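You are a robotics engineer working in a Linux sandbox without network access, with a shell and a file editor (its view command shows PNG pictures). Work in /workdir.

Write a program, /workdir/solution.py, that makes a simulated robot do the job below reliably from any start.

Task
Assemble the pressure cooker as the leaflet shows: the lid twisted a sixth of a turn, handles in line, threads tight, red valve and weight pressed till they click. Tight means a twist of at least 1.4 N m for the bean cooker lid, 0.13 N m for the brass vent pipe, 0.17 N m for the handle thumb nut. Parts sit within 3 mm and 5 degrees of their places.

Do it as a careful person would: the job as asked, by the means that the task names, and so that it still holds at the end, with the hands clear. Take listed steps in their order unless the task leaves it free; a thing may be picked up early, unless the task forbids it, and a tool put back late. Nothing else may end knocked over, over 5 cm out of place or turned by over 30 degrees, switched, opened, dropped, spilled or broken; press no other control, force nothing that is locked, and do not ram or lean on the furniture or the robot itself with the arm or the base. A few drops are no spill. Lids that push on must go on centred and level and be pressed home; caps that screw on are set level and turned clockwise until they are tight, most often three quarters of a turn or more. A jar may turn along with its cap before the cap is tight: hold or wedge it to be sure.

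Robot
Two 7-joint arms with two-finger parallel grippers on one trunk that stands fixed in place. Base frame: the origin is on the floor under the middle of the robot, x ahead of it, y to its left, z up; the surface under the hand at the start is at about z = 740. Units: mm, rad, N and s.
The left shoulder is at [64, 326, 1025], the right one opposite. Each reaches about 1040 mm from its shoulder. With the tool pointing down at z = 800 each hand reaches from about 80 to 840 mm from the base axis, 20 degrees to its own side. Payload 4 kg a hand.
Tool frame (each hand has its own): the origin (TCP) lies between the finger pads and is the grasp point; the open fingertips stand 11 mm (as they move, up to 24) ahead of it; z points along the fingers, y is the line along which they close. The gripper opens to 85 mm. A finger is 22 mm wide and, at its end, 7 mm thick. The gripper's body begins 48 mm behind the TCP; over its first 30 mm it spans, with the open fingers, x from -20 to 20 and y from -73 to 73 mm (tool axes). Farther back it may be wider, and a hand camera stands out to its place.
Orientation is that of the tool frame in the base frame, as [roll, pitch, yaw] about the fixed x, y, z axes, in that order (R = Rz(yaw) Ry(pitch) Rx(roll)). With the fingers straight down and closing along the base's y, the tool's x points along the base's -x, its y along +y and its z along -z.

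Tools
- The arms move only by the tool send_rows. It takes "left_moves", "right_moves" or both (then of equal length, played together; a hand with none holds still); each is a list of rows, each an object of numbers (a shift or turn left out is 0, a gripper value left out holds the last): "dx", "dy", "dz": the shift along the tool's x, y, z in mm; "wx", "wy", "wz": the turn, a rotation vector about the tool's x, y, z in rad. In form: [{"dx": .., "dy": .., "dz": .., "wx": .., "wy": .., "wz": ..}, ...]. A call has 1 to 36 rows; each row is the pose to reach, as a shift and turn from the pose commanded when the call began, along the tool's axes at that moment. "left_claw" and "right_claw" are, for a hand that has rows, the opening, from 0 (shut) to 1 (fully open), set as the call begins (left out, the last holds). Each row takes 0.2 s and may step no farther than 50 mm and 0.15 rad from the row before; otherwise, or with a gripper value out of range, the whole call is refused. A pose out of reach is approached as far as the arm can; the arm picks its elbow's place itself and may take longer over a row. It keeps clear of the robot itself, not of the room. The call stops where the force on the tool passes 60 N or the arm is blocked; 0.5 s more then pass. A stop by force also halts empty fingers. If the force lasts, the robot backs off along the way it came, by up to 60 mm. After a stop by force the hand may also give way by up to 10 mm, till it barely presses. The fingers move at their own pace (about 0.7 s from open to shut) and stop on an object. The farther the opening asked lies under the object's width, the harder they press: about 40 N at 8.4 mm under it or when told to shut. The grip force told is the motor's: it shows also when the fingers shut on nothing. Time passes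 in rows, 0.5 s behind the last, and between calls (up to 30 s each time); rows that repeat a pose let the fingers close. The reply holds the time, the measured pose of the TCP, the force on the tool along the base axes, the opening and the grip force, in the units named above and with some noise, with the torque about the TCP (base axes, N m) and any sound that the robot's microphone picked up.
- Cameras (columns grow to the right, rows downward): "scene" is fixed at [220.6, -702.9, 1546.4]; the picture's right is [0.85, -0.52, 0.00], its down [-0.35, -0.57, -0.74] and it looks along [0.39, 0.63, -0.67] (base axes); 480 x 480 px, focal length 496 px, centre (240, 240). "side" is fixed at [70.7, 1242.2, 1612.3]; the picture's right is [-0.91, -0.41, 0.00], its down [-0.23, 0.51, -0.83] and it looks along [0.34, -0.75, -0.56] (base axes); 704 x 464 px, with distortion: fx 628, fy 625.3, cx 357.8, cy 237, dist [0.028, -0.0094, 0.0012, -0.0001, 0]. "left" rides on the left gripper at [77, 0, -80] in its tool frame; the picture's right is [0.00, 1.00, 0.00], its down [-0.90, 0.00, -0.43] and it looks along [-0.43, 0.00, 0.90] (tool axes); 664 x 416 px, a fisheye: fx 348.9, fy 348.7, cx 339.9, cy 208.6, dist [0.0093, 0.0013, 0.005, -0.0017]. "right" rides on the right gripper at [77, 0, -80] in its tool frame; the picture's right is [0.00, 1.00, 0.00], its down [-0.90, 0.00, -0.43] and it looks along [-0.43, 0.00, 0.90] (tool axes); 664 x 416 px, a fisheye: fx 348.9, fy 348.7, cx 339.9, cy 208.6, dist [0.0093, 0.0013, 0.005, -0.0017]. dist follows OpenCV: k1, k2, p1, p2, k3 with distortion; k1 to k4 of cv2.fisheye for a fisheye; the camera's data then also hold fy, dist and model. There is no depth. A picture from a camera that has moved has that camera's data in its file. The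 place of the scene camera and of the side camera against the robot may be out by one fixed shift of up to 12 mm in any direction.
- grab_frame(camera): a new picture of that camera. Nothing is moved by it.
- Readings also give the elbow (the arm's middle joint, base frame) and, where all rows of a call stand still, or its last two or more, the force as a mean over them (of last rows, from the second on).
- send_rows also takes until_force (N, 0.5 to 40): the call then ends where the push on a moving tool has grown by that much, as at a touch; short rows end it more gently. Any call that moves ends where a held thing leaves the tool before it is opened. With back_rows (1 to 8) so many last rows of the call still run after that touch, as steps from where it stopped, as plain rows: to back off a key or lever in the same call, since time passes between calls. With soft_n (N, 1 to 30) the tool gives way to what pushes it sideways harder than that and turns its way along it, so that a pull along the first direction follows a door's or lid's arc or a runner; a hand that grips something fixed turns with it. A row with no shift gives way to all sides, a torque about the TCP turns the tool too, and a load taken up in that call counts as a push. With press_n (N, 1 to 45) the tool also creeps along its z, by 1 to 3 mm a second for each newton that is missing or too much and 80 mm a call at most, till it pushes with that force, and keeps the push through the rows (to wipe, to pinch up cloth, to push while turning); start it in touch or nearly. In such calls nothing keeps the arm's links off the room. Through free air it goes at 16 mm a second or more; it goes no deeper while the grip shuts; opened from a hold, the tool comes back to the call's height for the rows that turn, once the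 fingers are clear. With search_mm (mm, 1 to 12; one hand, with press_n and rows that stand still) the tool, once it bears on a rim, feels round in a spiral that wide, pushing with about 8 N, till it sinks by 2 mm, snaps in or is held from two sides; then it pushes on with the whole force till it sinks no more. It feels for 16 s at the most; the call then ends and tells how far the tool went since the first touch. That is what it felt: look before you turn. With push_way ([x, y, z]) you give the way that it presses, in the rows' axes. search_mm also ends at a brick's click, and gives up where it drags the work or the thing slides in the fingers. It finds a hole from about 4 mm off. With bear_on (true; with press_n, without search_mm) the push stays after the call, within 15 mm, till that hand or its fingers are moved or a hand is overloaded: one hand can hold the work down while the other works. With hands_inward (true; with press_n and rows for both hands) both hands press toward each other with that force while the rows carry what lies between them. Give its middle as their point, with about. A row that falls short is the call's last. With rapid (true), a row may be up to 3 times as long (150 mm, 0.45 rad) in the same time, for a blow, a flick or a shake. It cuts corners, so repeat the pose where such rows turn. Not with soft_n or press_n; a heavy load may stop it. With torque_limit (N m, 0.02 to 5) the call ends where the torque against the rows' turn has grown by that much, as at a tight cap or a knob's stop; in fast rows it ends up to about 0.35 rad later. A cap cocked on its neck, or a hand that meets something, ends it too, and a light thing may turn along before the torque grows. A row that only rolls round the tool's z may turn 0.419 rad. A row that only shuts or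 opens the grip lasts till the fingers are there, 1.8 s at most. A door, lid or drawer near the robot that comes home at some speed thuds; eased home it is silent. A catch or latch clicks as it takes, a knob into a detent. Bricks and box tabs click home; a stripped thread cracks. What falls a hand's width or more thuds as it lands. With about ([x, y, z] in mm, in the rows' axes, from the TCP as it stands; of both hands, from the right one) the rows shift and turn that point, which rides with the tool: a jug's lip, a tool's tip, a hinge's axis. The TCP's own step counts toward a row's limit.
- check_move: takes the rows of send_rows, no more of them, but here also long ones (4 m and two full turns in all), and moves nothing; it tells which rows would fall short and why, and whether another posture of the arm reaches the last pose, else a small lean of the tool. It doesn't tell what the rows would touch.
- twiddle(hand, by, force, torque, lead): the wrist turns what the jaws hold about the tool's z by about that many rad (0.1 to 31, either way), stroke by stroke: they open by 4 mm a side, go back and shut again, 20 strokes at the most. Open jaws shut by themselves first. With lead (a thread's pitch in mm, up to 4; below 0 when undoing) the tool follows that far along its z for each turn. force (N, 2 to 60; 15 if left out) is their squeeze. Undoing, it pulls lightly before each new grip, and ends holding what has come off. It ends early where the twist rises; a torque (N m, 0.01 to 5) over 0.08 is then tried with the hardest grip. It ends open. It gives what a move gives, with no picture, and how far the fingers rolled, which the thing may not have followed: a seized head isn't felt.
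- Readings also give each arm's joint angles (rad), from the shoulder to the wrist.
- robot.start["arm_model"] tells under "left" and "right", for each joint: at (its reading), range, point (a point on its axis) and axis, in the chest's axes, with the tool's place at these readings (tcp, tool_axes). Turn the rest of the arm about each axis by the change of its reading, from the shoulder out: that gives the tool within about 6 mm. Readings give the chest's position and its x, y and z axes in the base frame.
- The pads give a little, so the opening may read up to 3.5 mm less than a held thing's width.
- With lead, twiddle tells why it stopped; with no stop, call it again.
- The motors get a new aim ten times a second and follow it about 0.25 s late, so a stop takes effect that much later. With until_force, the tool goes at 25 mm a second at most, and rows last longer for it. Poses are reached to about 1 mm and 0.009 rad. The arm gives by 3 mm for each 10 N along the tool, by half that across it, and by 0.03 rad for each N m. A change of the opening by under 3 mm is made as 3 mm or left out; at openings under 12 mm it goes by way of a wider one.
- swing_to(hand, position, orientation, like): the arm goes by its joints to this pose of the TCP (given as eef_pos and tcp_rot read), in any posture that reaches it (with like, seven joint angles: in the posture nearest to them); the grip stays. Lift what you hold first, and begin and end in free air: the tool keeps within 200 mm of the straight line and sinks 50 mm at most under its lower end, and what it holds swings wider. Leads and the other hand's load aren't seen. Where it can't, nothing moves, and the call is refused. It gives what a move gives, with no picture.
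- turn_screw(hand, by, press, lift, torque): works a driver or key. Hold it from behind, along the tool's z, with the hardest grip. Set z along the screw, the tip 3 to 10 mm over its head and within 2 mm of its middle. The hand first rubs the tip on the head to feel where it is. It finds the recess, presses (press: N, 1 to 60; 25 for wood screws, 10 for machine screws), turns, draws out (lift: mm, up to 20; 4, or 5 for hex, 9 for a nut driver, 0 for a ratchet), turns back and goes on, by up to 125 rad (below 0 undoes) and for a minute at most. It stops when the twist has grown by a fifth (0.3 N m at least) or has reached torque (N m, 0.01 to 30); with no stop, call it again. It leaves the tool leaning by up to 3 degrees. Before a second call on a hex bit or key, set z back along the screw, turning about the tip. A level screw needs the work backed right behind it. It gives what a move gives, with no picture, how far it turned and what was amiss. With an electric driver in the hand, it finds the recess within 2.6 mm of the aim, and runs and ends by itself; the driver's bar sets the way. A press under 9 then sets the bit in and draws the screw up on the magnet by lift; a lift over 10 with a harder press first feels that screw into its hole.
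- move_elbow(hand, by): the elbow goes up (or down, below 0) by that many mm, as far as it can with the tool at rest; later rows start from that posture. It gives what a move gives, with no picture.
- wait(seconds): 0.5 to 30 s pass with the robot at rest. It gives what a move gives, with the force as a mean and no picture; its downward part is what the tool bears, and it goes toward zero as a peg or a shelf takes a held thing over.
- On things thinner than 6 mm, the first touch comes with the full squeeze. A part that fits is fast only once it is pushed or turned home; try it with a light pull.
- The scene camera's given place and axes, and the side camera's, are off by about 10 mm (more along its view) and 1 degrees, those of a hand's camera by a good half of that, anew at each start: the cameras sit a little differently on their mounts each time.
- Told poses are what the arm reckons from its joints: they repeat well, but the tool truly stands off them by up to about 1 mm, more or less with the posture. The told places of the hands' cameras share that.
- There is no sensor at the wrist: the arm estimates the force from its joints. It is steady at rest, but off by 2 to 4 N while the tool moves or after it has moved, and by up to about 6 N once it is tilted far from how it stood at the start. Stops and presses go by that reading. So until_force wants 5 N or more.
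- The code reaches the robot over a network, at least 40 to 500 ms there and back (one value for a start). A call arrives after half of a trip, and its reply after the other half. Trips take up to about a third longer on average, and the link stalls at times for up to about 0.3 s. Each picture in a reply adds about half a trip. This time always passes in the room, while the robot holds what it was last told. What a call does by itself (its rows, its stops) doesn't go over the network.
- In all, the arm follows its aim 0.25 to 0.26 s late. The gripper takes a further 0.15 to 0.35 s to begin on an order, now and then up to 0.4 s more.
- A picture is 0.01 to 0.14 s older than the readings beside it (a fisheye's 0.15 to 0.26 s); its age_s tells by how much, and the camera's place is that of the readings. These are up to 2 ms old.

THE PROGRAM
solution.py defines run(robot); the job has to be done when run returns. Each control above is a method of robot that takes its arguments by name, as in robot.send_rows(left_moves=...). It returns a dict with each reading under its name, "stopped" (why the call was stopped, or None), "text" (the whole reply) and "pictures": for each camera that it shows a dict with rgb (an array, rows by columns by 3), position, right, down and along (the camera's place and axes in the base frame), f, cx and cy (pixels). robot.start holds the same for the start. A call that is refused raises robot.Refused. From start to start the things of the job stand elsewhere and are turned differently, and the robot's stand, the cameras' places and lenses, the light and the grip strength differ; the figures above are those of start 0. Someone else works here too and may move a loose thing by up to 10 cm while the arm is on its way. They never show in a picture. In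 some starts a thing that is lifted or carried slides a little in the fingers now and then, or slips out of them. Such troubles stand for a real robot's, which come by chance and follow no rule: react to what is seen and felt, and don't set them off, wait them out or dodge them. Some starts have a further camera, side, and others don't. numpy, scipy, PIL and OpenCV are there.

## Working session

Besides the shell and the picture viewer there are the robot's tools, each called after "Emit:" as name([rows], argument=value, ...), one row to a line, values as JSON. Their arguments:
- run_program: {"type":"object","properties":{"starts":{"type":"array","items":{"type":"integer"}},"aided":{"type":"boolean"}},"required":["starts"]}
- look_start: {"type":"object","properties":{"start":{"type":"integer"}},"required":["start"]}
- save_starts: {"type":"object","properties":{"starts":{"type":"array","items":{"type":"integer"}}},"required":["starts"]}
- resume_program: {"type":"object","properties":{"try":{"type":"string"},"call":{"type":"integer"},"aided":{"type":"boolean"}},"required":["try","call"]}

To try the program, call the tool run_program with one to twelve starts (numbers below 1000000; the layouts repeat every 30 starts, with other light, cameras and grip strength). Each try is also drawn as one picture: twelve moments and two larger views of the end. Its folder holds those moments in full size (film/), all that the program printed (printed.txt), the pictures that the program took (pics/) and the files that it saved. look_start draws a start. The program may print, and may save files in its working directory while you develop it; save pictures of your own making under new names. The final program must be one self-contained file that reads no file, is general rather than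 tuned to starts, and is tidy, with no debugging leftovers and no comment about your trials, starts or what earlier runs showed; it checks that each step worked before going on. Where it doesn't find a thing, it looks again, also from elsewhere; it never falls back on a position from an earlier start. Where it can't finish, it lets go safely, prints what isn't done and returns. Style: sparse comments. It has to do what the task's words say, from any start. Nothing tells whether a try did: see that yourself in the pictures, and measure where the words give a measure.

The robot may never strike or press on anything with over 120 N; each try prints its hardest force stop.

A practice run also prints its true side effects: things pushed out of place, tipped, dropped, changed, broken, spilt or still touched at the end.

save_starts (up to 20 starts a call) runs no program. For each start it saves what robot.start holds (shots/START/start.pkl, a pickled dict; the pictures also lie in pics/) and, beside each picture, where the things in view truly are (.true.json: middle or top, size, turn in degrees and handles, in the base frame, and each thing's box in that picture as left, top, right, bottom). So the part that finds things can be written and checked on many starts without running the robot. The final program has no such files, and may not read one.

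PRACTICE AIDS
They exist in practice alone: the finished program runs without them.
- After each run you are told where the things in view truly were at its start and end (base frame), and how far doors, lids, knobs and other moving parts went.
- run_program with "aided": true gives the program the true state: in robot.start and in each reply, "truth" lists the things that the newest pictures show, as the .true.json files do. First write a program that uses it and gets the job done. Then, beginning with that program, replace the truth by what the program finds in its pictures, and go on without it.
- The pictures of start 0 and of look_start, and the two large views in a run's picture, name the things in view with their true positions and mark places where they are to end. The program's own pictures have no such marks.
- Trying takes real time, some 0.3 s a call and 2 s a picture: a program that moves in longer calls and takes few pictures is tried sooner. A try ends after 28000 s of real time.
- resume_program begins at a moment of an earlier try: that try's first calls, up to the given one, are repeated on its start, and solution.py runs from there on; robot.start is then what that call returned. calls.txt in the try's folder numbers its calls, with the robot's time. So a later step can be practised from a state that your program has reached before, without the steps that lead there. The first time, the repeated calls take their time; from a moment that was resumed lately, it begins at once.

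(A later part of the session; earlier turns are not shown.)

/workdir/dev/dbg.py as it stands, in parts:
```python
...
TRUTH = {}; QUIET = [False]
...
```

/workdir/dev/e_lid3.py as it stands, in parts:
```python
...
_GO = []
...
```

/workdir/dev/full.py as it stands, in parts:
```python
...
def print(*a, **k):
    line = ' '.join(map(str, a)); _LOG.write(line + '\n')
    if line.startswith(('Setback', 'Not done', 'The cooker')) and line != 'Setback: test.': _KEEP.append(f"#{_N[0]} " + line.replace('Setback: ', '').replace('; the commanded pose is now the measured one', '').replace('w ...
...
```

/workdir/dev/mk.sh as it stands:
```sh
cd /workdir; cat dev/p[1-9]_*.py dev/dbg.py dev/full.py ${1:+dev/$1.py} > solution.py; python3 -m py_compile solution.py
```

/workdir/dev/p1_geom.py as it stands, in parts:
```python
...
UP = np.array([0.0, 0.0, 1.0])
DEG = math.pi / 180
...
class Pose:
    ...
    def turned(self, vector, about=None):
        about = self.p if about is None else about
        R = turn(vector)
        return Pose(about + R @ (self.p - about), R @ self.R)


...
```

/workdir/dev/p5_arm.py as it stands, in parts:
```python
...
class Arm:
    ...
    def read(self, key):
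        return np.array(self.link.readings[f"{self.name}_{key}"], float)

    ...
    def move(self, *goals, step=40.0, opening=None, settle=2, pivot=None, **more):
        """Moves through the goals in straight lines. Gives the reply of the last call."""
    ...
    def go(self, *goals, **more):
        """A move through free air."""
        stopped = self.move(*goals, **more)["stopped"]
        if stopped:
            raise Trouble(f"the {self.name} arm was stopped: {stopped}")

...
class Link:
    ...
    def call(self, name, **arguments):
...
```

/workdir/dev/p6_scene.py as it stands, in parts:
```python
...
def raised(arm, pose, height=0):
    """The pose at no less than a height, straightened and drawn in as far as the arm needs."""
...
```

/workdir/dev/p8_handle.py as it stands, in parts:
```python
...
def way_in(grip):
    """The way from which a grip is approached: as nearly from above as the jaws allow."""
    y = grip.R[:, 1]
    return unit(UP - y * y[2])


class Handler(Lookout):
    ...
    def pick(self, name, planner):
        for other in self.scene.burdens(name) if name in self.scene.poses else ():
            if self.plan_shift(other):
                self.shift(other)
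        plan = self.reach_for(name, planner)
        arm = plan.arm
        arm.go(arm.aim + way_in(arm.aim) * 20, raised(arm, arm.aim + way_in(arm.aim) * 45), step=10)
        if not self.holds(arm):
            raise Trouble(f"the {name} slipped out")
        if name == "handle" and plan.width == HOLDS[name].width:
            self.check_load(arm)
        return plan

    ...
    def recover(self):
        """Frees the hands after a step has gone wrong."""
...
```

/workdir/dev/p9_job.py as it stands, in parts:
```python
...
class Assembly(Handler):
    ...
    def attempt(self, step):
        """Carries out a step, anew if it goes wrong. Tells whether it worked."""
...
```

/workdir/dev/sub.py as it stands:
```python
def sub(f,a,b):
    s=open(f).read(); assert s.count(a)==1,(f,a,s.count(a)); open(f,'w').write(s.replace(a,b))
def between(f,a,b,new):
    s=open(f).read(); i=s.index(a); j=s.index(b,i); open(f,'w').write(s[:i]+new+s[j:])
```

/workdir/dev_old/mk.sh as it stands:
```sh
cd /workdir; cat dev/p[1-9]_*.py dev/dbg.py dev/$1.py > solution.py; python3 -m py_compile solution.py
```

Emit:
run_program(starts=[1202,1109,3], aided=true)

```text
start 1202: the program ran to its end; ended at 582 s after 257 calls; force stops 0; side effects: none; picture: runs/073_start1202/film.png
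truly, at the start (base frame, mm): bean cooker pot middle [708.0, -99.0, 801.0], turned -99.0 degrees; cooker sealing ring middle [780.0, -418.0, 745.0], turned -9.0 degrees; cooker lid handle middle [483.0, 74.0, 749.0], turned -79.0 degrees; valve washer middle [515.0, -245.0, 759.0], turned -90.0 degrees; bean cooker lid middle [691.0, 318.0, 773.0], turned -116.0 degrees; handle thumb nut middle [472.0, -417.0, 752.0], turned -22.0 degrees; red safety valve middle [448.0, -221.0, 750.0], turned -9.0 degrees; brass vent pipe middle [857.0, -436.0, 750.0], turned 179.0 degrees; valve weight middle [472.0, -138.0, 756.0], turned -40.0 degrees; valve board middle [515.0, -300.0, 753.0], turned -90.0 degrees
truly, at the end (base frame, mm): bean cooker pot middle [584.0, -26.0, 801.0], turned -90.0 degrees; cooker sealing ring middle [582.0, 46.0, 862.0], turned 29.0 degrees; cooker lid handle middle [526.0, 254.0, 749.0], turned -60.0 degrees; valve washer middle [515.0, -245.0, 759.0], turned -90.0 degrees; bean cooker lid middle [600.0, 450.0, 773.0], turned 0.0 degrees; handle thumb nut middle [472.0, -417.0, 752.0], turned -22.0 degrees; red safety valve middle [448.0, -221.0, 750.0], turned -9.0 degrees; brass vent pipe middle [858.0, -435.0, 750.0], turned -178.0 degrees; valve weight middle [472.0, -138.0, 756.0], turned -40.0 degrees; valve board middle [515.0, -300.0, 753.0], turned -90.0 degrees
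#239 the lid did not go on.
Traceback (most recent call last):
  File "solution.py", line 2052, in run
    try: _run(robot)
         ~~~~^^^^^^^
  File "solution.py", line 2079, in _run
    job.view_closed_pot(); job.twist_lid(); job.view_closed_pot()
    ~~~~~~~~~~~~~~~~~~~^^
  File "solution.py", line 2000, in g
    r = f(self, *a, **k)
  File "solution.py", line 2000, in g
    r = f(self, *a, **k)
  File "solution.py", line 1742, in view_closed_pot
    raise Trouble("the lid does not sit on the pot")
<run_path>.Trouble: the lid does not sit on the pot

cpu 58 lid 405/-116/90 han 205/-36 nut 884/-47 val 674/-32 was 697/-24 pip 930/-52 wei 596/-58

start 1109: the program ran to its end; ended at 430 s after 178 calls; force stops 0; side effects: none; picture: runs/073_start1109/film.png
truly, at the start (base frame, mm): bean cooker pot middle [613.0, -24.0, 801.0], turned -88.0 degrees; cooker sealing ring middle [741.0, -351.0, 745.0], turned -84.0 degrees; cooker lid handle middle [443.0, 142.0, 749.0], turned 93.0 degrees; valve washer middle [465.0, -195.0, 759.0], turned -90.0 degrees; bean cooker lid middle [629.0, 320.0, 773.0], turned 179.0 degrees; handle thumb nut middle [605.0, -303.0, 746.0], turned -86.0 degrees; red safety valve middle [677.0, -470.0, 750.0], turned -135.0 degrees; brass vent pipe middle [400.0, -238.0, 749.0], turned -25.0 degrees; valve weight middle [528.0, -243.0, 756.0], turned -140.0 degrees; valve board middle [465.0, -250.0, 753.0], turned -90.0 degrees
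truly, at the end (base frame, mm): bean cooker pot middle [537.0, 17.0, 801.0], turned -86.0 degrees; cooker sealing ring middle [532.0, 89.0, 862.0], turned -34.0 degrees; cooker lid handle middle [539.0, 435.0, 749.0], turned -150.0 degrees; valve washer middle [465.0, -195.0, 759.0], turned -90.0 degrees; bean cooker lid middle [621.0, 306.0, 773.0], turned 158.0 degrees; handle thumb nut middle [605.0, -303.0, 746.0], turned -86.0 degrees; red safety valve middle [677.0, -470.0, 750.0], turned -135.0 degrees; brass vent pipe middle [400.0, -238.0, 749.0], turned -25.0 degrees; valve weight middle [528.0, -243.0, 756.0], turned -140.0 degrees; valve board middle [465.0, -250.0, 753.0], turned -90.0 degrees; pressure cooker leaflet middle [893.0, 35.0, 873.0], turned -87.0 degrees
#165 the left arm row 10 (left hand): the held thing left the tool.
Traceback (most recent call last):
  File "solution.py", line 2052, in run
    try: _run(robot)
         ~~~~^^^^^^^
  File "solution.py", line 2079, in _run
    job.view_closed_pot(); job.twist_lid(); job.view_closed_pot()
    ~~~~~~~~~~~~~~~~~~~^^
  File "solution.py", line 2000, in g
    r = f(self, *a, **k)
  File "solution.py", line 2000, in g
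    r = f(self, *a, **k)
  File "solution.py", line 1742, in view_closed_pot
    raise Trouble("the lid does not sit on the pot")
<run_path>.Trouble: the lid does not sit on the pot

cpu 48 lid 237/-116/-116 han 152/-36 nut 627/-53 val 745/-32 was 523/-24 pip 588/-53 wei 551/-58

start 3: the program ran to its end; ended at 637 s after 297 calls; force stops 0; side effects: none; picture: runs/073_start3/film.png
truly, at the start (base frame, mm): bean cooker pot middle [745.0, -20.0, 801.0], turned -104.0 degrees; cooker sealing ring middle [733.0, -373.0, 745.0], turned -75.0 degrees; cooker lid handle middle [542.0, 103.0, 749.0], turned -76.0 degrees; valve washer middle [545.0, -117.0, 759.0], turned -88.0 degrees; bean cooker lid middle [738.0, 416.0, 773.0], turned 121.0 degrees; handle thumb nut middle [658.0, -408.0, 753.0], turned 12.0 degrees; red safety valve middle [740.0, -357.0, 750.0], turned 92.0 degrees; brass vent pipe middle [694.0, -305.0, 750.0], turned -44.0 degrees; valve weight middle [573.0, -445.0, 756.0], turned 112.0 degrees; valve board middle [547.0, -172.0, 753.0], turned -88.0 degrees
truly, at the end (base frame, mm): bean cooker pot middle [568.0, 25.0, 801.0], turned -78.0 degrees; cooker sealing ring middle [552.0, 95.0, 862.0], turned -29.0 degrees; cooker lid handle middle [585.0, 270.0, 749.0], turned -30.0 degrees; valve washer middle [615.0, -555.0, 741.0], turned -138.0 degrees; bean cooker lid middle [643.0, 443.0, 773.0], turned 15.0 degrees; handle thumb nut middle [541.0, -631.0, 746.0], turned -10.0 degrees; red safety valve middle [740.0, -357.0, 750.0], turned 92.0 degrees; brass vent pipe middle [694.0, -305.0, 749.0], turned 42.0 degrees; valve weight middle [573.0, -445.0, 756.0], turned 112.0 degrees
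#279 the lid did not go on.
Traceback (most recent call last):
  File "solution.py", line 2052, in run
    try: _run(robot)
         ~~~~^^^^^^^
  File "solution.py", line 2079, in _run
    job.view_closed_pot(); job.twist_lid(); job.view_closed_pot()
    ~~~~~~~~~~~~~~~~~~~^^
  File "solution.py", line 2000, in g
    r = f(self, *a, **k)
  File "solution.py", line 2000, in g
    r = f(self, *a, **k)
  File "solution.py", line 1742, in view_closed_pot
    raise Trouble("the lid does not sit on the pot")
<run_path>.Trouble: the lid does not sit on the pot

cpu 76 lid 346/-116/93 han 224/-36 nut 1096/-53 val 798/-32 was 990/-42 pip 745/-53 wei 881/-58
```

```bash
cd /workdir; cp dev/final_067.py solution.py; W=210 dev/L 073 1202 222 242; W=210 dev/L 073 3 262 281 | grep -v look
```

```text
  #222 514.1 send l  p[588.7,25.3,937.2] F[-0.4,0.1,-3.2] M[0.05,0.08,-0.04] g7.6/38.7 
  #223 516.2 send l {'until_force': 6} p[589.2,24.7,933.5] F[-1.4,-2.0,-0.1] M[0.19,0.0,0.09] g7.6/38.7 row 7: FORCE; 
  #224 517.5 send l  p[589.2,25.8,938.7] F[-0.8,-0.9,-3.8] M[0.14,-0.04,-0.07] g7.6/38.3 
  #225 518.9 send l  p[584.6,26.0,946.0] F[-0.2,-1.2,-4.3] M[0.11,-0.04,0.08] g7.6/39.0 
  #226 520.2 send l  p[584.9,25.5,941.6] F[-0.9,-0.4,-3.6] M[0.04,-0.06,0.09] g7.6/38.9 
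  #227 521.5 send l  p[584.3,26.2,937.4] F[-1.2,-0.1,-3.7] M[0.13,-0.04,0.05] g7.6/38.5 
  #228 523.6 send l {'until_force': 6} p[584.0,24.2,933.2] F[-1.4,-1.5,-0.8] M[0.09,-0.14,-0.1] g7.6/39.1 row 6: FORCE; 
  #229 525.0 send l  p[584.1,25.3,938.2] F[-1.1,-0.6,-3.0] M[0.0,0.04,-0.02] g7.6/39.4 
  #230 526.3 send l  p[586.9,28.2,946.1] F[-0.5,-1.0,-3.7] M[0.1,-0.09,-0.01] g7.6/38.7 
  #231 527.7 send l  p[586.7,28.1,942.0] F[-0.2,-0.6,-3.3] M[-0.06,0.15,0.0] g7.6/38.9 
  #232 529.1 send l  p[587.0,27.8,936.9] F[0.7,-1.5,-3.6] M[0.18,0.29,0.0] g7.6/38.3 
  #233 531.1 send l {'until_force': 6} p[586.3,27.6,933.3] F[-0.8,-2.5,-1.3] M[0.31,-0.03,0.01] g7.6/39.0 row 7: FORCE; 
  #234 532.6 send l  p[586.6,27.5,938.0] F[0.0,-1.9,-2.6] M[0.26,0.2,0.07] g7.6/39.2 
  #235 534.0 send l  p[586.2,23.4,946.2] F[-0.7,-1.3,-2.9] M[0.11,0.02,-0.01] g7.6/39.0 
  #236 535.3 send l  p[587.3,24.0,941.6] F[-0.9,-1.5,-2.8] M[0.23,-0.13,-0.06] g7.6/39.2 
  #237 536.7 send l  p[586.8,22.9,936.9] F[-0.3,-0.9,-2.5] M[0.12,0.06,0.09] g7.6/38.9 
  #238 538.6 send l {'until_force': 6} p[586.7,22.4,934.1] F[-0.1,-1.9,-0.9] M[0.24,0.19,0.06] g7.6/38.5 row 6: FORCE; 
  #239 540.0 send l  p[587.2,23.9,939.4] F[0.3,-0.8,-3.0] M[0.16,0.15,0.04] g7.6/39.2 
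Setback: the lid did not go on.
== recover  [#239 t540.0]
  #240 541.2 send l  p[587.3,23.9,939.5] F[0.4,-0.9,-3.0] M[0.17,0.17,0.04] g7.6/38.2 
  #241 544.0 send l {'until_force': 25} p[587.2,24.0,979.5] F[-0.7,-1.8,-3.4] M[0.21,0.0,-0.07] g7.6/38.6 
== put left [#241 t544.0]
  #242 550.1 send l  p[569.8,450.1,951.1] F[-0.1,-0.2,-4.3] M[0.16,0.11,-0.02] g7.6/39.0 
  #262 575.8 send l  p[566.4,78.9,934.1] F[-0.4,0.1,-0.7] M[-0.09,0.05,-0.03] g7.2/39.1 
  #263 577.6 send l {'until_force': 6} p[566.7,78.5,931.5] F[-1.1,-0.3,0.5] M[0.09,-0.16,0.15] g7.2/38.9 row 6: FORCE; 
  #264 578.9 send l  p[566.7,78.8,936.5] F[0.4,0.4,-2.2] M[-0.07,0.19,-0.04] g7.2/39.1 
  #265 580.2 send l  p[563.2,79.1,943.4] F[0.9,-1.1,-3.2] M[0.2,0.29,0.06] g7.2/38.6 
  #266 581.4 send l  p[563.1,78.8,939.2] F[2.0,0.0,-2.9] M[-0.08,0.49,0.21] g7.2/39.0 
  #267 582.7 send l  p[563.2,78.7,934.8] F[1.3,-0.2,-2.7] M[0.01,0.48,0.17] g7.2/39.4 
  #268 584.4 send l {'until_force': 6} p[562.5,78.6,931.6] F[1.1,-1.3,-1.9] M[0.26,0.18,0.09] g7.6/38.5 row 6: FORCE; 
  #269 585.6 send l  p[563.1,79.6,936.5] F[0.3,-1.8,-3.7] M[0.33,0.25,0.04] g7.2/38.9 
  #270 586.9 send l  p[565.1,80.7,943.4] F[-1.2,-1.8,-3.5] M[0.29,-0.03,0.06] g7.2/38.9 
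  #271 588.1 send l  p[564.4,80.5,938.8] F[-0.1,-2.2,-3.9] M[0.32,0.15,0.18] g7.2/39.0 
  #272 589.4 send l  p[565.6,81.2,934.7] F[-0.7,-3.3,-4.6] M[0.4,0.04,0.09] g7.2/38.5 
  #273 591.0 send l {'until_force': 6} p[565.0,80.6,931.3] F[1.1,-2.1,-2.5] M[0.27,0.2,0.1] g7.2/38.8 row 5: FORCE; 
  #274 592.2 send l  p[564.8,80.6,936.2] F[0.7,-2.0,-4.9] M[0.32,0.19,0.06] g7.2/38.5 
  #275 593.5 send l  p[565.0,77.1,943.2] F[1.0,-3.1,-3.6] M[0.4,0.36,0.07] g7.2/39.1 
  #276 594.7 send l  p[565.2,77.1,938.7] F[1.8,-2.3,-2.7] M[0.36,0.34,0.18] g7.2/38.8 
  #277 595.9 send l  p[564.5,77.2,934.6] F[1.0,-2.9,-2.9] M[0.3,0.17,0.15] g7.2/38.9 
  #278 597.7 send l {'until_force': 6} p[564.5,77.1,931.8] F[0.5,-3.3,-1.5] M[0.4,0.12,0.04] g7.6/38.4 row 6: FORCE; 
  #279 599.0 send l  p[564.6,77.4,936.4] F[-0.1,-2.3,-3.4] M[0.25,0.13,0.16] g7.2/38.7 
Setback: the lid did not go on.
== recover  [#279 t599.0]
  #280 600.0 send l  p[564.6,77.3,936.4] F[-0.1,-2.3,-3.5] M[0.23,0.13,0.17] g7.2/38.6 
  #281 602.7 send l {'until_force': 25} p[564.5,76.7,976.7] F[-0.4,-1.9,-4.0] M[0.23,0.14,0.01] g7.2/39.0 
== put left [#281 t602.7]
```

```bash
cd /workdir; grep -n -E 'REL|feel|load|closed|grip lid' runs/072_start1202/log.txt | cut -c1-200; echo; grep -E 'REL|feel|load|closed|grip lid' runs/073_start1202/log.txt | cut -c1-200;  grep -E 'REL|feel|load|closed|grip lid' runs/073_start3/log.txt | cut -c1-200; W=210 dev/L 073 1202 200 221
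```

```text
114:   load [-70.9   0.1  23.3] yaw -0.1 tilt 179.9 err [-0.6 -0.2  0.6] 0.6 [#90 t226.1]
115:REL after check_load: true lid -116.0 pot -99.0 rel -17 z 773.0; seen {'lid': -116.3, 'pot': -99.3}
123:REL after release: true lid -116.0 pot -99.0 rel -17 z 773.0; seen {'lid': -116.3, 'pot': -99.3}
148:REL after release: true lid -116.0 pot -83.0 rel -33 z 773.0; seen {'lid': -116.3, 'pot': -84.2}
189:   load [ 2.2 92.5 29.4] yaw 60.1 tilt 178.0 err [-0.2  0.8 -0.6] 7.6 [#152 t377.2]
190:REL after check_load: true lid -116.0 pot -83.0 rel -33 z 773.0; seen {'lid': -116.3, 'pot': -82.6}
193:   load [ 2.2 92.4 29.4] yaw 60.1 tilt 178.0 err [ 0.1 -0.1 -0.2] 7.6 [#154 t379.8]
194:REL after check_load: true lid -116.0 pot -83.0 rel -33 z 773.0; seen {'lid': -116.3, 'pot': -82.6}
202:REL after release: true lid -116.0 pot -83.0 rel -33 z 773.0; seen {'lid': -116.3, 'pot': -82.6}
244:REL after release: true lid -116.0 pot -81.0 rel -35 z 773.0; seen {'lid': -116.3, 'pot': -82.6}
271:   load [  0.1 -92.8  26.2] yaw 14.9 tilt 179.7 err [-0.   0.3  0.4] -118.3 [#218 t545.3]
272:REL after check_load: true lid -116.0 pot -81.0 rel -35 z 773.0; seen {'lid': -116.3, 'pot': -81.5}
280:REL after release: true lid -116.0 pot -81.0 rel -35 z 773.0; seen {'lid': -116.3, 'pot': -81.5}
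314:   grip lid left [703.1 345.3 807.7] yaw 3.8 tilt 180.0 w7.2 o23.2 final True gap 7.6 held [-0.7  0.  67.8] yaw 120.0 tilt 179.7 [#253 t624.3]
319:   load [-0.5 -0.1 67.1] yaw 118.9 tilt 179.8 err [0.5 1.3 0.7] 4.6 [#257 t632.9]
320:REL after check_load: true lid -25.0 pot -81.0 rel 56 z 924.0; seen {'pot': -81.3}
325:   feel -> 1.1 [#261 t640.4]
326:REL after feel: true lid -26.0 pot -81.0 rel 55 z 890.0; seen {'pot': -81.3}
330:REL after release: true lid -26.0 pot -81.0 rel 55 z 890.0; seen {'lid': -21.3, 'pot': -81.3}
338:   closed 54.9 pot err [-0.4  1.1 -0.1] -0.0
339:REL after view_closed_pot: true lid -26.0 pot -81.0 rel 55 z 890.0; seen {'lid': -26.1, 'pot': -81.0}
350:REL after clamp: true lid -26.0 pot -81.0 rel 55 z 890.0; seen {'lid': -26.1, 'pot': -81.0}
357:REL after clamp: true lid -26.0 pot -81.0 rel 55 z 890.0; seen {'lid': -26.1, 'pot': -81.0}
381:REL after twist_lid: true lid -85.0 pot -80.0 rel -5 z 888.0; seen {'lid': -81.0, 'pot': -81.0}
391:   closed -4.9 pot err [-0.4  1.5 -0. ] 0.1
392:REL after view_closed_pot: true lid -85.0 pot -80.0 rel -5 z 888.0; seen {'lid': -84.8, 'pot': -79.9}

   load [-70.6   0.   22.6] yaw 0.0 tilt 179.6 err [0.6 0.4 1. ] -0.2 [#76 t188.9]
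REL after check_load: true lid -116.0 pot -99.0 rel -17 z 773.0 potc [708.0, -99.0, 801.0]; seen {'lid': -116.2, 'pot': -99.3}
REL after release: true lid -116.0 pot -99.0 rel -17 z 773.0 potc [708.0, -99.0, 801.0]; seen {'lid': -116.2, 'pot': -99.3}
REL after release: true lid -116.0 pot -83.0 rel -33 z 773.0 potc [598.0, -47.0, 801.0]; seen {'lid': -116.2, 'pot': -84.1}
   load [ 2.1 92.4 28.3] yaw 59.9 tilt 178.1 err [ 0.3 -0.1 -1. ] 7.9 [#138 t341.2]
REL after check_load: true lid -116.0 pot -83.0 rel -33 z 773.0 potc [598.0, -47.0, 801.0]; seen {'lid': -116.2, 'pot': -82.8}
REL after release: true lid -116.0 pot -83.0 rel -33 z 773.0 potc [598.0, -47.0, 801.0]; seen {'lid': -116.2, 'pot': -82.8}
   grip lid left [703.  345.3 808.1] yaw 3.8 tilt 180.0 w7.2 o23.2 final True gap 7.6 held [-0.5  0.  67.6] yaw 120.0 tilt 179.9 [#172 t418.1]
   load [-0.2 -0.1 67.3] yaw 124.0 tilt 179.9 err [-0.   0.9  1.1] 0.2 [#176 t426.6]
REL after check_load: true lid -32.0 pot -83.0 rel 51 z 924.0 potc [598.0, -47.0, 801.0]; seen {'pot': -82.7}
   feel -> 1.1 [#180 t434.3]
REL after feel: true lid -27.0 pot -83.0 rel 56 z 890.0 potc [598.0, -47.0, 801.0]; seen {'pot': -82.7}
REL after release: true lid -27.0 pot -83.0 rel 56 z 890.0 potc [598.0, -47.0, 801.0]; seen {'lid': -27.6, 'pot': -82.7}
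   closed 55.1 pot err [-1.4  1.7  0.7] 0.6
REL after view_closed_pot: true lid -27.0 pot -83.0 rel 56 z 890.0 potc [598.0, -47.0, 801.0]; seen {'lid': -27.2, 'pot': -82.4}
   grip lid left [588.1  25.1 924.8] yaw -27.1 tilt 180.0 w7.2 o23.2 final True gap 7.6 held [ 0.3  0.  68. ] yaw 0.1 tilt 179.7 [#201 t482.6]
   load [-1.9 -0.  68.6] yaw 0.4 tilt 177.4 err [-0.3  1.   3.3] 0.0 [#204 t486.8]
REL after check_load: true lid -23.0 pot -90.0 rel 67 z 920.0 potc [584.0, -26.0, 801.0]; seen {'pot': -82.4}
REL after release: true lid 0.0 pot -90.0 rel 90 z 773.0 potc [584.0, -26.0, 801.0]; seen {'lid': -0.4, 'pot': -82.4}
    job.view_closed_pot(); job.twist_lid(); job.view_closed_pot()
  File "solution.py", line 1742, in view_closed_pot
   load [-70.7   0.1  22.8] yaw -0.0 tilt 179.9 err [ 0.7 -0.2  1.2] -0.2 [#75 t176.9]
REL after check_load: true lid 121.0 pot -104.0 rel -135 z 773.0 potc [745.0, -20.0, 801.0]; seen {'lid': 120.5, 'pot': -104.5}
REL after release: true lid 121.0 pot -104.0 rel -135 z 773.0 potc [745.0, -20.0, 801.0]; seen {'lid': 120.5, 'pot': -104.5}
REL after release: true lid 121.0 pot -104.0 rel -135 z 773.0 potc [745.0, -20.0, 801.0]; seen {'lid': 120.5, 'pot': -104.5}
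REL after release: true lid 121.0 pot -74.0 rel -165 z 773.0 potc [588.0, 8.0, 801.0]; seen {'lid': 120.5, 'pot': -74.3}
REL after release: true lid 121.0 pot -74.0 rel -165 z 773.0 potc [588.0, 8.0, 801.0]; seen {'lid': 120.5, 'pot': -73.8}
   load [ -0.3 -92.8  27. ] yaw -75.0 tilt 179.7 err [-0.4  0.4 -0.1] 74.8 [#177 t413.0]
REL after check_load: true lid 121.0 pot -74.0 rel -165 z 773.0 potc [588.0, 8.0, 801.0]; seen {'lid': 120.5, 'pot': -73.5}
REL after release: true lid 121.0 pot -74.0 rel -165 z 773.0 potc [588.0, 8.0, 801.0]; seen {'lid': 120.5, 'pot': -73.5}
   grip lid left [752.6 391.  808. ] yaw 0.5 tilt 180.0 w7.2 o23.2 final True gap 7.6 held [-0.9  0.  67.4] yaw -119.7 tilt 179.6 [#212 t486.4]
   load [-0.6  0.2 66.9] yaw -119.7 tilt 179.6 err [ 0.3 -0.4  1.3] 0.2 [#216 t495.8]
REL after check_load: true lid -19.0 pot -74.0 rel 55 z 924.0 potc [588.0, 8.0, 801.0]; seen {'pot': -73.8}
   feel -> 0.9 [#220 t503.0]
REL after feel: true lid -18.0 pot -74.0 rel 56 z 890.0 potc [587.0, 8.0, 801.0]; seen {'pot': -73.8}
REL after release: true lid -18.0 pot -74.0 rel 56 z 890.0 potc [587.0, 8.0, 801.0]; seen {'lid': -18.8, 'pot': -73.8}
   closed 55.1 pot err [-0.5  1.   1. ] 0.4
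REL after view_closed_pot: true lid -18.0 pot -74.0 rel 56 z 890.0 potc [587.0, 8.0, 801.0]; seen {'lid': -18.5, 'pot': -73.6}
   grip lid left [566.9  76.9 924.8] yaw -33.5 tilt 180.0 w7.2 o23.2 final True gap 7.2 held [-0.3  0.  68. ] yaw -14.8 tilt 179.9 [#241 t547.3]
   load [-2.4 -0.1 66.2] yaw -14.2 tilt 175.9 err [-0.9  0.2  6. ] -1.1 [#244 t551.2]
REL after check_load: true lid -13.0 pot -78.0 rel 65 z 920.0 potc [568.0, 25.0, 801.0]; seen {'pot': -73.6}
REL after release: true lid 15.0 pot -78.0 rel 93 z 773.0 potc [568.0, 25.0, 801.0]; seen {'lid': 14.2, 'pot': -73.6}
    job.view_closed_pot(); job.twist_lid(); job.view_closed_pot()
  File "solution.py", line 1742, in view_closed_pot
  #200 481.4 send l {'claw': 0.0} p[588.0,25.1,925.2] F[0.3,-0.6,0.5] M[0.04,0.14,0.04] g7.6/38.9 
  #201 482.6 send l  p[588.0,25.1,925.2] F[0.2,-0.5,0.8] M[0.0,0.22,0.03] g7.6/39.2 
   grip lid left [588.1  25.1 924.8] yaw -27.1 tilt 180.0 w7.2 o23.2 final True gap 7.6 held [ 0.3  0.  68. ] yaw 0.1 tilt 179.7 [#201 t482.6]
  #202 484.7 send l  p[588.1,24.9,969.6] F[-1.4,-0.7,-3.3] M[0.15,-0.1,0.04] g7.6/38.1 
  #203 486.8 send l  p[587.7,25.3,958.9] F[-0.2,-0.1,-2.3] M[0.01,0.15,0.15] g7.6/38.8 
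  #204 look left
   load [-1.9 -0.  68.6] yaw 0.4 tilt 177.4 err [-0.3  1.   3.3] 0.0 [#204 t486.8]
REL after check_load: true lid -23.0 pot -90.0 rel 67 z 920.0 potc [584.0, -26.0, 801.0]; seen {'pot': -82.4}
  #205 489.0 send l  p[586.5,25.2,944.1] F[-0.5,-1.0,-2.4] M[0.16,-0.02,0.04] g7.6/38.7 
  #206 490.5 send l  p[587.0,26.2,939.9] F[-0.4,-0.9,-2.6] M[0.13,0.0,0.16] g7.6/39.5 
  #207 491.8 send l  p[586.7,24.7,935.0] F[-0.5,-1.3,-1.2] M[0.13,0.12,0.02] g7.6/38.5 
  #208 493.6 send l {'until_force': 6} p[586.9,24.9,933.1] F[-0.8,-1.2,-0.9] M[0.13,-0.02,0.0] g7.6/38.9 row 5: FORCE; 
  #209 494.9 send l  p[586.3,25.7,938.0] F[-0.2,-0.5,-3.6] M[0.18,0.02,0.04] g7.6/39.0 
  #210 496.3 send l  p[586.5,25.7,944.6] F[0.2,0.1,-3.3] M[0.08,0.14,-0.01] g7.6/38.5 
  #211 497.7 send l  p[586.8,25.3,940.8] F[-0.7,-0.6,-2.7] M[-0.05,0.0,0.07] g7.6/38.5 
  #212 499.0 send l  p[586.3,25.8,935.9] F[-0.4,-0.2,-3.0] M[0.02,-0.01,-0.01] g7.6/38.6 
  #213 500.9 send l {'until_force': 6} p[586.5,25.1,934.1] F[-0.3,-1.5,-0.7] M[0.09,0.06,0.03] g7.6/38.5 row 5: FORCE; 
  #214 502.2 send l  p[586.5,25.4,939.1] F[0.5,-0.4,-2.9] M[0.04,0.21,0.02] g7.6/38.9 
  #215 503.6 send l  p[587.0,26.3,946.1] F[0.4,-1.1,-1.5] M[0.19,0.21,-0.01] g7.6/38.6 
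  #216 504.9 send l  p[586.2,25.8,941.3] F[0.2,-0.9,-1.6] M[0.12,0.12,0.04] g7.6/38.9 
  #217 506.4 send l  p[586.8,25.2,936.9] F[-0.5,-1.4,-1.8] M[0.17,0.15,0.06] g7.6/39.2 
  #218 508.6 send l {'until_force': 6} p[587.0,24.2,933.3] F[-0.5,-1.1,-0.4] M[0.25,0.01,0.03] g7.6/38.5 row 7: FORCE; 
  #219 509.9 send l  p[587.2,25.5,938.1] F[-1.1,-0.3,-2.1] M[0.08,-0.02,0.09] g7.6/38.9 
  #220 511.3 send l  p[588.2,25.7,946.2] F[-0.7,-0.3,-3.6] M[-0.06,-0.05,0.11] g7.6/38.5 
  #221 512.6 send l  p[588.5,26.6,941.4] F[-0.6,-0.3,-3.5] M[0.04,0.08,0.11] g7.6/38.5 
```

```bash
cd /workdir/dev; cat > e_lid4.py <<'E'

def rel(tag, job):
    job.link.call('grab_frame', camera='scene'); l, p = TRUTH['lid'], TRUTH['pot']
    _b.print(tag, 'lid', l['centre'], l['yaw'], l['size'][2], 'pot', p['centre'], p['yaw'], p['size'][2], 'F', job.left.force, 'M', job.left.read('moment'))
def _run(robot):
    job = Assembly(robot); left = job.left
    rel('start', job)
    if BACK: left.move(left.aim.turned(UP * BACK * DEG), step=2); rel('back', job)
    for k in (1, 1, 2, 2, 3, 3, 5, 5, 10, 10):
        left.move(left.aim + UP * k, step=2); rel(f'up {k}', job)
BACK = 0
E
sh mk.sh e_lid4; sed -n '200,203p' ../runs/073_start1202/calls.txt | cut -c1-150
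```

```text
200 481.4 s send_rows
201 482.6 s send_rows
202 484.7 s send_rows
203 486.8 s send_rows
```

Emit:
resume_program(try="073_start1202", call=201, aided=true)

```text
start 1202: the program ran to its end; ended at 505 s after 21 calls; force stops 0; side effects: pc lid is still touched; picture: runs/074_start1202/film.png
truly, at the start (base frame, mm): bean cooker pot middle [708.0, -99.0, 801.0], turned -99.0 degrees; cooker sealing ring middle [780.0, -418.0, 745.0], turned -9.0 degrees; cooker lid handle middle [483.0, 74.0, 749.0], turned -79.0 degrees; valve washer middle [515.0, -245.0, 759.0], turned -90.0 degrees; bean cooker lid middle [691.0, 318.0, 773.0], turned -116.0 degrees; handle thumb nut middle [472.0, -417.0, 752.0], turned -22.0 degrees; red safety valve middle [448.0, -221.0, 750.0], turned -9.0 degrees; brass vent pipe middle [857.0, -436.0, 750.0], turned 179.0 degrees; valve weight middle [472.0, -138.0, 756.0], turned -40.0 degrees; valve board middle [515.0, -300.0, 753.0], turned -90.0 degrees
truly, at the end (base frame, mm): bean cooker pot middle [598.0, -47.0, 801.0], turned -83.0 degrees; cooker sealing ring middle [588.0, 24.0, 862.0], turned 29.0 degrees; cooker lid handle middle [526.0, 254.0, 749.0], turned -60.0 degrees; valve washer middle [515.0, -245.0, 759.0], turned -90.0 degrees; bean cooker lid middle [615.0, 11.0, 931.0], turned -27.0 degrees; handle thumb nut middle [472.0, -417.0, 752.0], turned -22.0 degrees; red safety valve middle [448.0, -221.0, 750.0], turned -9.0 degrees; brass vent pipe middle [858.0, -435.0, 750.0], turned -178.0 degrees; valve weight middle [472.0, -138.0, 756.0], turned -40.0 degrees; valve board middle [515.0, -300.0, 753.0], turned -90.0 degrees; pressure cooker leaflet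 middle [1007.0, -38.0, 873.0], turned -89.0 degrees
start lid [614.0, 11.0, 890.0] -27.0 66.0 pot [598.0, -47.0, 801.0] -83.0 123.0 F [ 0.2 -0.5  0.8] M [0.  0.2 0. ]
up 1 lid [614.0, 11.0, 890.0] -27.0 66.0 pot [598.0, -47.0, 801.0] -83.0 123.0 F [ 0.8 -1.1 -1.6] M [0.1 0.2 0.1]
up 1 lid [614.0, 11.0, 892.0] -27.0 66.0 pot [598.0, -47.0, 801.0] -83.0 123.0 F [-0.4 -0.8 -2.3] M [ 0.1  0.1 -0. ]
up 2 lid [614.0, 11.0, 893.0] -27.0 66.0 pot [598.0, -47.0, 801.0] -83.0 123.0 F [-0.3 -0.7 -2.3] M [ 0.3  0.1 -0.1]
up 2 lid [614.0, 11.0, 895.0] -27.0 66.0 pot [598.0, -47.0, 801.0] -83.0 123.0 F [-0.7 -0.2 -2.4] M [ 0.  -0.1  0. ]
up 3 lid [614.0, 11.0, 898.0] -27.0 66.0 pot [598.0, -47.0, 801.0] -83.0 123.0 F [-0.7  0.1 -2.9] M [ 0.1 -0.1 -0. ]
up 3 lid [614.0, 11.0, 901.0] -27.0 66.0 pot [598.0, -47.0, 801.0] -83.0 123.0 F [-0.6  0.1 -3.3] M [0.  0.1 0. ]
up 5 lid [614.0, 11.0, 906.0] -27.0 66.0 pot [598.0, -47.0, 801.0] -83.0 123.0 F [-0.8 -0.3 -3.2] M [ 0. -0.  0.]
up 5 lid [614.0, 11.0, 911.0] -27.0 66.0 pot [598.0, -47.0, 801.0] -83.0 123.0 F [-0.6 -0.2 -3.1] M [ 0.1  0.  -0.1]
up 10 lid [614.0, 11.0, 921.0] -27.0 66.0 pot [598.0, -47.0, 801.0] -83.0 123.0 F [-0.1 -0.7 -2.9] M [ 0. -0.  0.]
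up 10 lid [615.0, 11.0, 931.0] -27.0 66.0 pot [598.0, -47.0, 801.0] -83.0 123.0 F [-0.5 -0.6 -2. ] M [0.2 0.1 0.1]

cpu 0 lid 0/42/56 han 371/-194 nut 447/-205 val 285/-190 was 279/-182 pip 532/-210 wei 200/-216
```

```bash
cd /workdir/dev; cat > e_lid4.py <<'E'

def rel(tag, job):
    job.link.call('grab_frame', camera='scene'); l, p = TRUTH['lid'], TRUTH['pot']
    _b.print(tag, 'lid', l['centre'], l['yaw'], l['size'][2], 'pot', p['centre'], p['yaw'], p['size'][2], 'F', job.left.force, 'M', job.left.read('moment'))
def _run(robot):
    job = Assembly(robot); arm = job.left
    arm.go(arm.aim + UP * 5, step=1)
    arm.go(arm.aim + way_in(arm.aim) * 20, raised(arm, arm.aim + way_in(arm.aim) * 45), step=10); rel('up', job)
E
sh mk.sh e_lid4
```

```text
(no output)
```

Emit:
resume_program(try="073_start1202", call=201, aided=true)

```text
start 1202: the program ran to its end; ended at 487 s after 3 calls; force stops 0; side effects: pc lid is still touched; picture: runs/075_start1202/film.png
truly, at the start (base frame, mm): bean cooker pot middle [708.0, -99.0, 801.0], turned -99.0 degrees; cooker sealing ring middle [780.0, -418.0, 745.0], turned -9.0 degrees; cooker lid handle middle [483.0, 74.0, 749.0], turned -79.0 degrees; valve washer middle [515.0, -245.0, 759.0], turned -90.0 degrees; bean cooker lid middle [691.0, 318.0, 773.0], turned -116.0 degrees; handle thumb nut middle [472.0, -417.0, 752.0], turned -22.0 degrees; red safety valve middle [448.0, -221.0, 750.0], turned -9.0 degrees; brass vent pipe middle [857.0, -436.0, 750.0], turned 179.0 degrees; valve weight middle [472.0, -138.0, 756.0], turned -40.0 degrees; valve board middle [515.0, -300.0, 753.0], turned -90.0 degrees
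truly, at the end (base frame, mm): bean cooker pot middle [597.0, -46.0, 801.0], turned -82.0 degrees; cooker sealing ring middle [587.0, 25.0, 862.0], turned 29.0 degrees; cooker lid handle middle [526.0, 254.0, 749.0], turned -60.0 degrees; valve washer middle [515.0, -245.0, 759.0], turned -90.0 degrees; bean cooker lid middle [614.0, 11.0, 939.0], turned -27.0 degrees; handle thumb nut middle [472.0, -417.0, 752.0], turned -22.0 degrees; red safety valve middle [448.0, -221.0, 750.0], turned -9.0 degrees; brass vent pipe middle [858.0, -435.0, 750.0], turned -178.0 degrees; valve weight middle [472.0, -138.0, 756.0], turned -40.0 degrees; valve board middle [515.0, -300.0, 753.0], turned -90.0 degrees; pressure cooker leaflet middle [1007.0, -38.0, 873.0], turned -89.0 degrees
up lid [614.0, 11.0, 939.0] -27.0 66.0 pot [597.0, -46.0, 801.0] -82.0 123.0 F [-0.2 -0.1 -2.5] M [0.1 0.1 0.1]

cpu 0 lid 1/50/55 han 370/-202 nut 446/-213 val 285/-198 was 279/-190 pip 533/-218 wei 199/-224
```

```bash
cd /workdir/dev; python3 - <<'E'
from sub import *
sub('p8_handle.py','''        arm = plan.arm
        arm.go(arm.aim + way_in(arm.aim) * 20, raised(arm, arm.aim + way_in(arm.aim) * 45), step=10)
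''','''        arm, grip = plan.arm, plan.arm.aim
        if name == "lid":  # slowly, so that it leaves a pot at rest
            arm.go(grip + way_in(grip) * 12, step=1)
        arm.go(grip + way_in(grip) * 20, raised(arm, grip + way_in(grip) * 45), step=10)
''')
s=open('e_lid3.py').read(); i=s.index('def _run')
open('e_lid3.py','w').write(s[:i]+'''def _run(robot):
    job = Assembly(robot); left = job.left
    for step in job.survey, job.place_pot, job.seal: job.attempt(step)
    _GO.append(1)
    _b.print('closed', job.attempt(job.close)); job.recover(); job.link.call('grab_frame', camera='scene')
''')
E
diff old069/p9_job.py p9_job.py; sh mk.sh e_lid3
```

```text
52a53,54
>     twisted = False
> 
209,210c211,212
<         self.ready_pot()
<         seats = seat_poses("lid", self.locate("pot", self.left))
---
>         pot = self.ready_pot()
>         seats = seat_poses("lid", pot if self.is_in_pot("lid") else self.locate("pot", self.left))
253c255
<         lid, tight = scene.poses["lid"], False
---
>         lid, tight, self.twisted = scene.poses["lid"], False, True
255c257
<         while to_go > -0.3 and not tight:
---
>         while to_go > -0.4 and not tight:
269c271,273
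<         self.view_closed_pot()
---
>         if abs(self.view_closed_pot() - LID_TURN) > 2.5 * DEG and not self.twisted:
>             self.set_lid()
>             raise Trouble("the lid lay askew and was set anew")
```

Emit:
run_program(starts=[1202,1109,3,14], aided=true)

```text
start 1202: the program ran to its end; ended at 633 s after 273 calls; force stops 0; side effects: none; picture: runs/076_start1202/film.png
truly, at the start (base frame, mm): bean cooker pot middle [708.0, -99.0, 801.0], turned -99.0 degrees; cooker sealing ring middle [780.0, -418.0, 745.0], turned -9.0 degrees; cooker lid handle middle [483.0, 74.0, 749.0], turned -79.0 degrees; valve washer middle [515.0, -245.0, 759.0], turned -90.0 degrees; bean cooker lid middle [691.0, 318.0, 773.0], turned -116.0 degrees; handle thumb nut middle [472.0, -417.0, 752.0], turned -22.0 degrees; red safety valve middle [448.0, -221.0, 750.0], turned -9.0 degrees; brass vent pipe middle [857.0, -436.0, 750.0], turned 179.0 degrees; valve weight middle [472.0, -138.0, 756.0], turned -40.0 degrees; valve board middle [515.0, -300.0, 753.0], turned -90.0 degrees
truly, at the end (base frame, mm): bean cooker pot middle [590.0, -45.0, 801.0], turned -82.0 degrees; cooker sealing ring middle [580.0, 26.0, 862.0], turned 30.0 degrees; cooker lid handle middle [526.0, 254.0, 749.0], turned -60.0 degrees; valve washer middle [515.0, -245.0, 759.0], turned -90.0 degrees; bean cooker lid middle [584.0, -3.0, 888.0], turned -82.0 degrees; handle thumb nut middle [472.0, -417.0, 752.0], turned -22.0 degrees; red safety valve middle [448.0, -221.0, 750.0], turned -9.0 degrees; brass vent pipe middle [857.0, -434.0, 750.0], turned -179.0 degrees; valve weight middle [472.0, -138.0, 756.0], turned -40.0 degrees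; valve board middle [515.0, -300.0, 753.0], turned -90.0 degrees
closed True
#208 the lid lay askew and was set anew.
cpu 59 lid 0/-0/0 han 383/-151 nut 387/-162 val 326/-146 was 278/-139 pip 537/-167 wei 196/-174

start 1109: the program ran to its end; ended at 695 s after 288 calls; force stops 0; side effects: none; picture: runs/076_start1109/film.png
truly, at the start (base frame, mm): bean cooker pot middle [613.0, -24.0, 801.0], turned -88.0 degrees; cooker sealing ring middle [741.0, -351.0, 745.0], turned -84.0 degrees; cooker lid handle middle [443.0, 142.0, 749.0], turned 93.0 degrees; valve washer middle [465.0, -195.0, 759.0], turned -90.0 degrees; bean cooker lid middle [629.0, 320.0, 773.0], turned 179.0 degrees; handle thumb nut middle [605.0, -303.0, 746.0], turned -86.0 degrees; red safety valve middle [677.0, -470.0, 750.0], turned -135.0 degrees; brass vent pipe middle [400.0, -238.0, 749.0], turned -25.0 degrees; valve weight middle [528.0, -243.0, 756.0], turned -140.0 degrees; valve board middle [465.0, -250.0, 753.0], turned -90.0 degrees
truly, at the end (base frame, mm): bean cooker pot middle [529.0, 21.0, 801.0], turned -85.0 degrees; cooker sealing ring middle [523.0, 92.0, 862.0], turned -33.0 degrees; cooker lid handle middle [540.0, 435.0, 749.0], turned -150.0 degrees; valve washer middle [465.0, -195.0, 759.0], turned -90.0 degrees; bean cooker lid middle [526.0, 63.0, 888.0], turned -85.0 degrees; handle thumb nut middle [605.0, -303.0, 746.0], turned -86.0 degrees; red safety valve middle [677.0, -470.0, 750.0], turned -135.0 degrees; brass vent pipe middle [400.0, -238.0, 749.0], turned -25.0 degrees; valve weight middle [528.0, -243.0, 756.0], turned -140.0 degrees; valve board middle [465.0, -250.0, 753.0], turned -90.0 degrees
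closed True
#168 the place of the lid is out of reach.
#171 the left arm row 7 (left hand): the held thing left the tool.
cpu 77 lid 1/-0/0 han 462/-151 nut 329/-168 val 637/-146 was 293/-139 pip 352/-168 wei 335/-174

start 3: the program ran to its end; ended at 697 s after 318 calls; force stops 0; side effects: none; picture: runs/076_start3/film.png
truly, at the start (base frame, mm): bean cooker pot middle [745.0, -20.0, 801.0], turned -104.0 degrees; cooker sealing ring middle [733.0, -373.0, 745.0], turned -75.0 degrees; cooker lid handle middle [542.0, 103.0, 749.0], turned -76.0 degrees; valve washer middle [545.0, -117.0, 759.0], turned -88.0 degrees; bean cooker lid middle [738.0, 416.0, 773.0], turned 121.0 degrees; handle thumb nut middle [658.0, -408.0, 753.0], turned 12.0 degrees; red safety valve middle [740.0, -357.0, 750.0], turned 92.0 degrees; brass vent pipe middle [694.0, -305.0, 750.0], turned -44.0 degrees; valve weight middle [573.0, -445.0, 756.0], turned 112.0 degrees; valve board middle [547.0, -172.0, 753.0], turned -88.0 degrees
truly, at the end (base frame, mm): bean cooker pot middle [581.0, 12.0, 801.0], turned -71.0 degrees; cooker sealing ring middle [557.0, 80.0, 862.0], turned -25.0 degrees; cooker lid handle middle [585.0, 271.0, 749.0], turned -30.0 degrees; valve washer middle [616.0, -555.0, 741.0], turned -138.0 degrees; bean cooker lid middle [568.0, 52.0, 888.0], turned -72.0 degrees; handle thumb nut middle [541.0, -631.0, 746.0], turned -9.0 degrees; red safety valve middle [740.0, -357.0, 750.0], turned 92.0 degrees; brass vent pipe middle [694.0, -306.0, 749.0], turned 40.0 degrees; valve weight middle [573.0, -445.0, 756.0], turned 112.0 degrees
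closed True
#253 the lid lay askew and was set anew.
cpu 79 lid 1/-0/-1 han 308/-151 nut 641/-168 val 527/-146 was 637/-157 pip 409/-168 wei 525/-174

start 14: the program ran to its end; ended at 900 s after 342 calls; force stops 0; side effects: none; picture: runs/076_start14/film.png
truly, at the start (base frame, mm): bean cooker pot middle [721.0, 109.0, 801.0], turned -83.0 degrees; cooker sealing ring middle [812.0, -334.0, 745.0], turned -70.0 degrees; cooker lid handle middle [535.0, 220.0, 749.0], turned -99.0 degrees; valve washer middle [550.0, -84.0, 759.0], turned -90.0 degrees; bean cooker lid middle [758.0, 506.0, 773.0], turned -178.0 degrees; handle thumb nut middle [516.0, -20.0, 756.0], turned -65.0 degrees; red safety valve middle [634.0, -149.0, 750.0], turned -122.0 degrees; brass vent pipe middle [511.0, 59.0, 749.0], turned -10.0 degrees; valve weight middle [567.0, -249.0, 766.0], turned -59.0 degrees; valve board middle [550.0, -139.0, 753.0], turned -90.0 degrees
truly, at the end (base frame, mm): bean cooker pot middle [536.0, 120.0, 801.0], turned -109.0 degrees; cooker sealing ring middle [560.0, 188.0, 862.0], turned -13.0 degrees; cooker lid handle middle [601.0, 375.0, 749.0], turned 0.0 degrees; valve washer middle [541.0, 480.0, 741.0], turned -67.0 degrees; bean cooker lid middle [550.0, 160.0, 888.0], turned -111.0 degrees; handle thumb nut middle [630.0, -390.0, 746.0], turned -108.0 degrees; red safety valve middle [634.0, -149.0, 750.0], turned -122.0 degrees; brass vent pipe middle [582.0, 606.0, 749.0], turned 120.0 degrees; valve weight middle [567.0, -249.0, 766.0], turned -59.0 degrees
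closed True
#276 the lid lay askew and was set anew.
cpu 88 lid 1/-0/-2 han 258/-151 nut 516/-168 val 391/-146 was 294/-157 pip 419/-168 wei 436/-164
```

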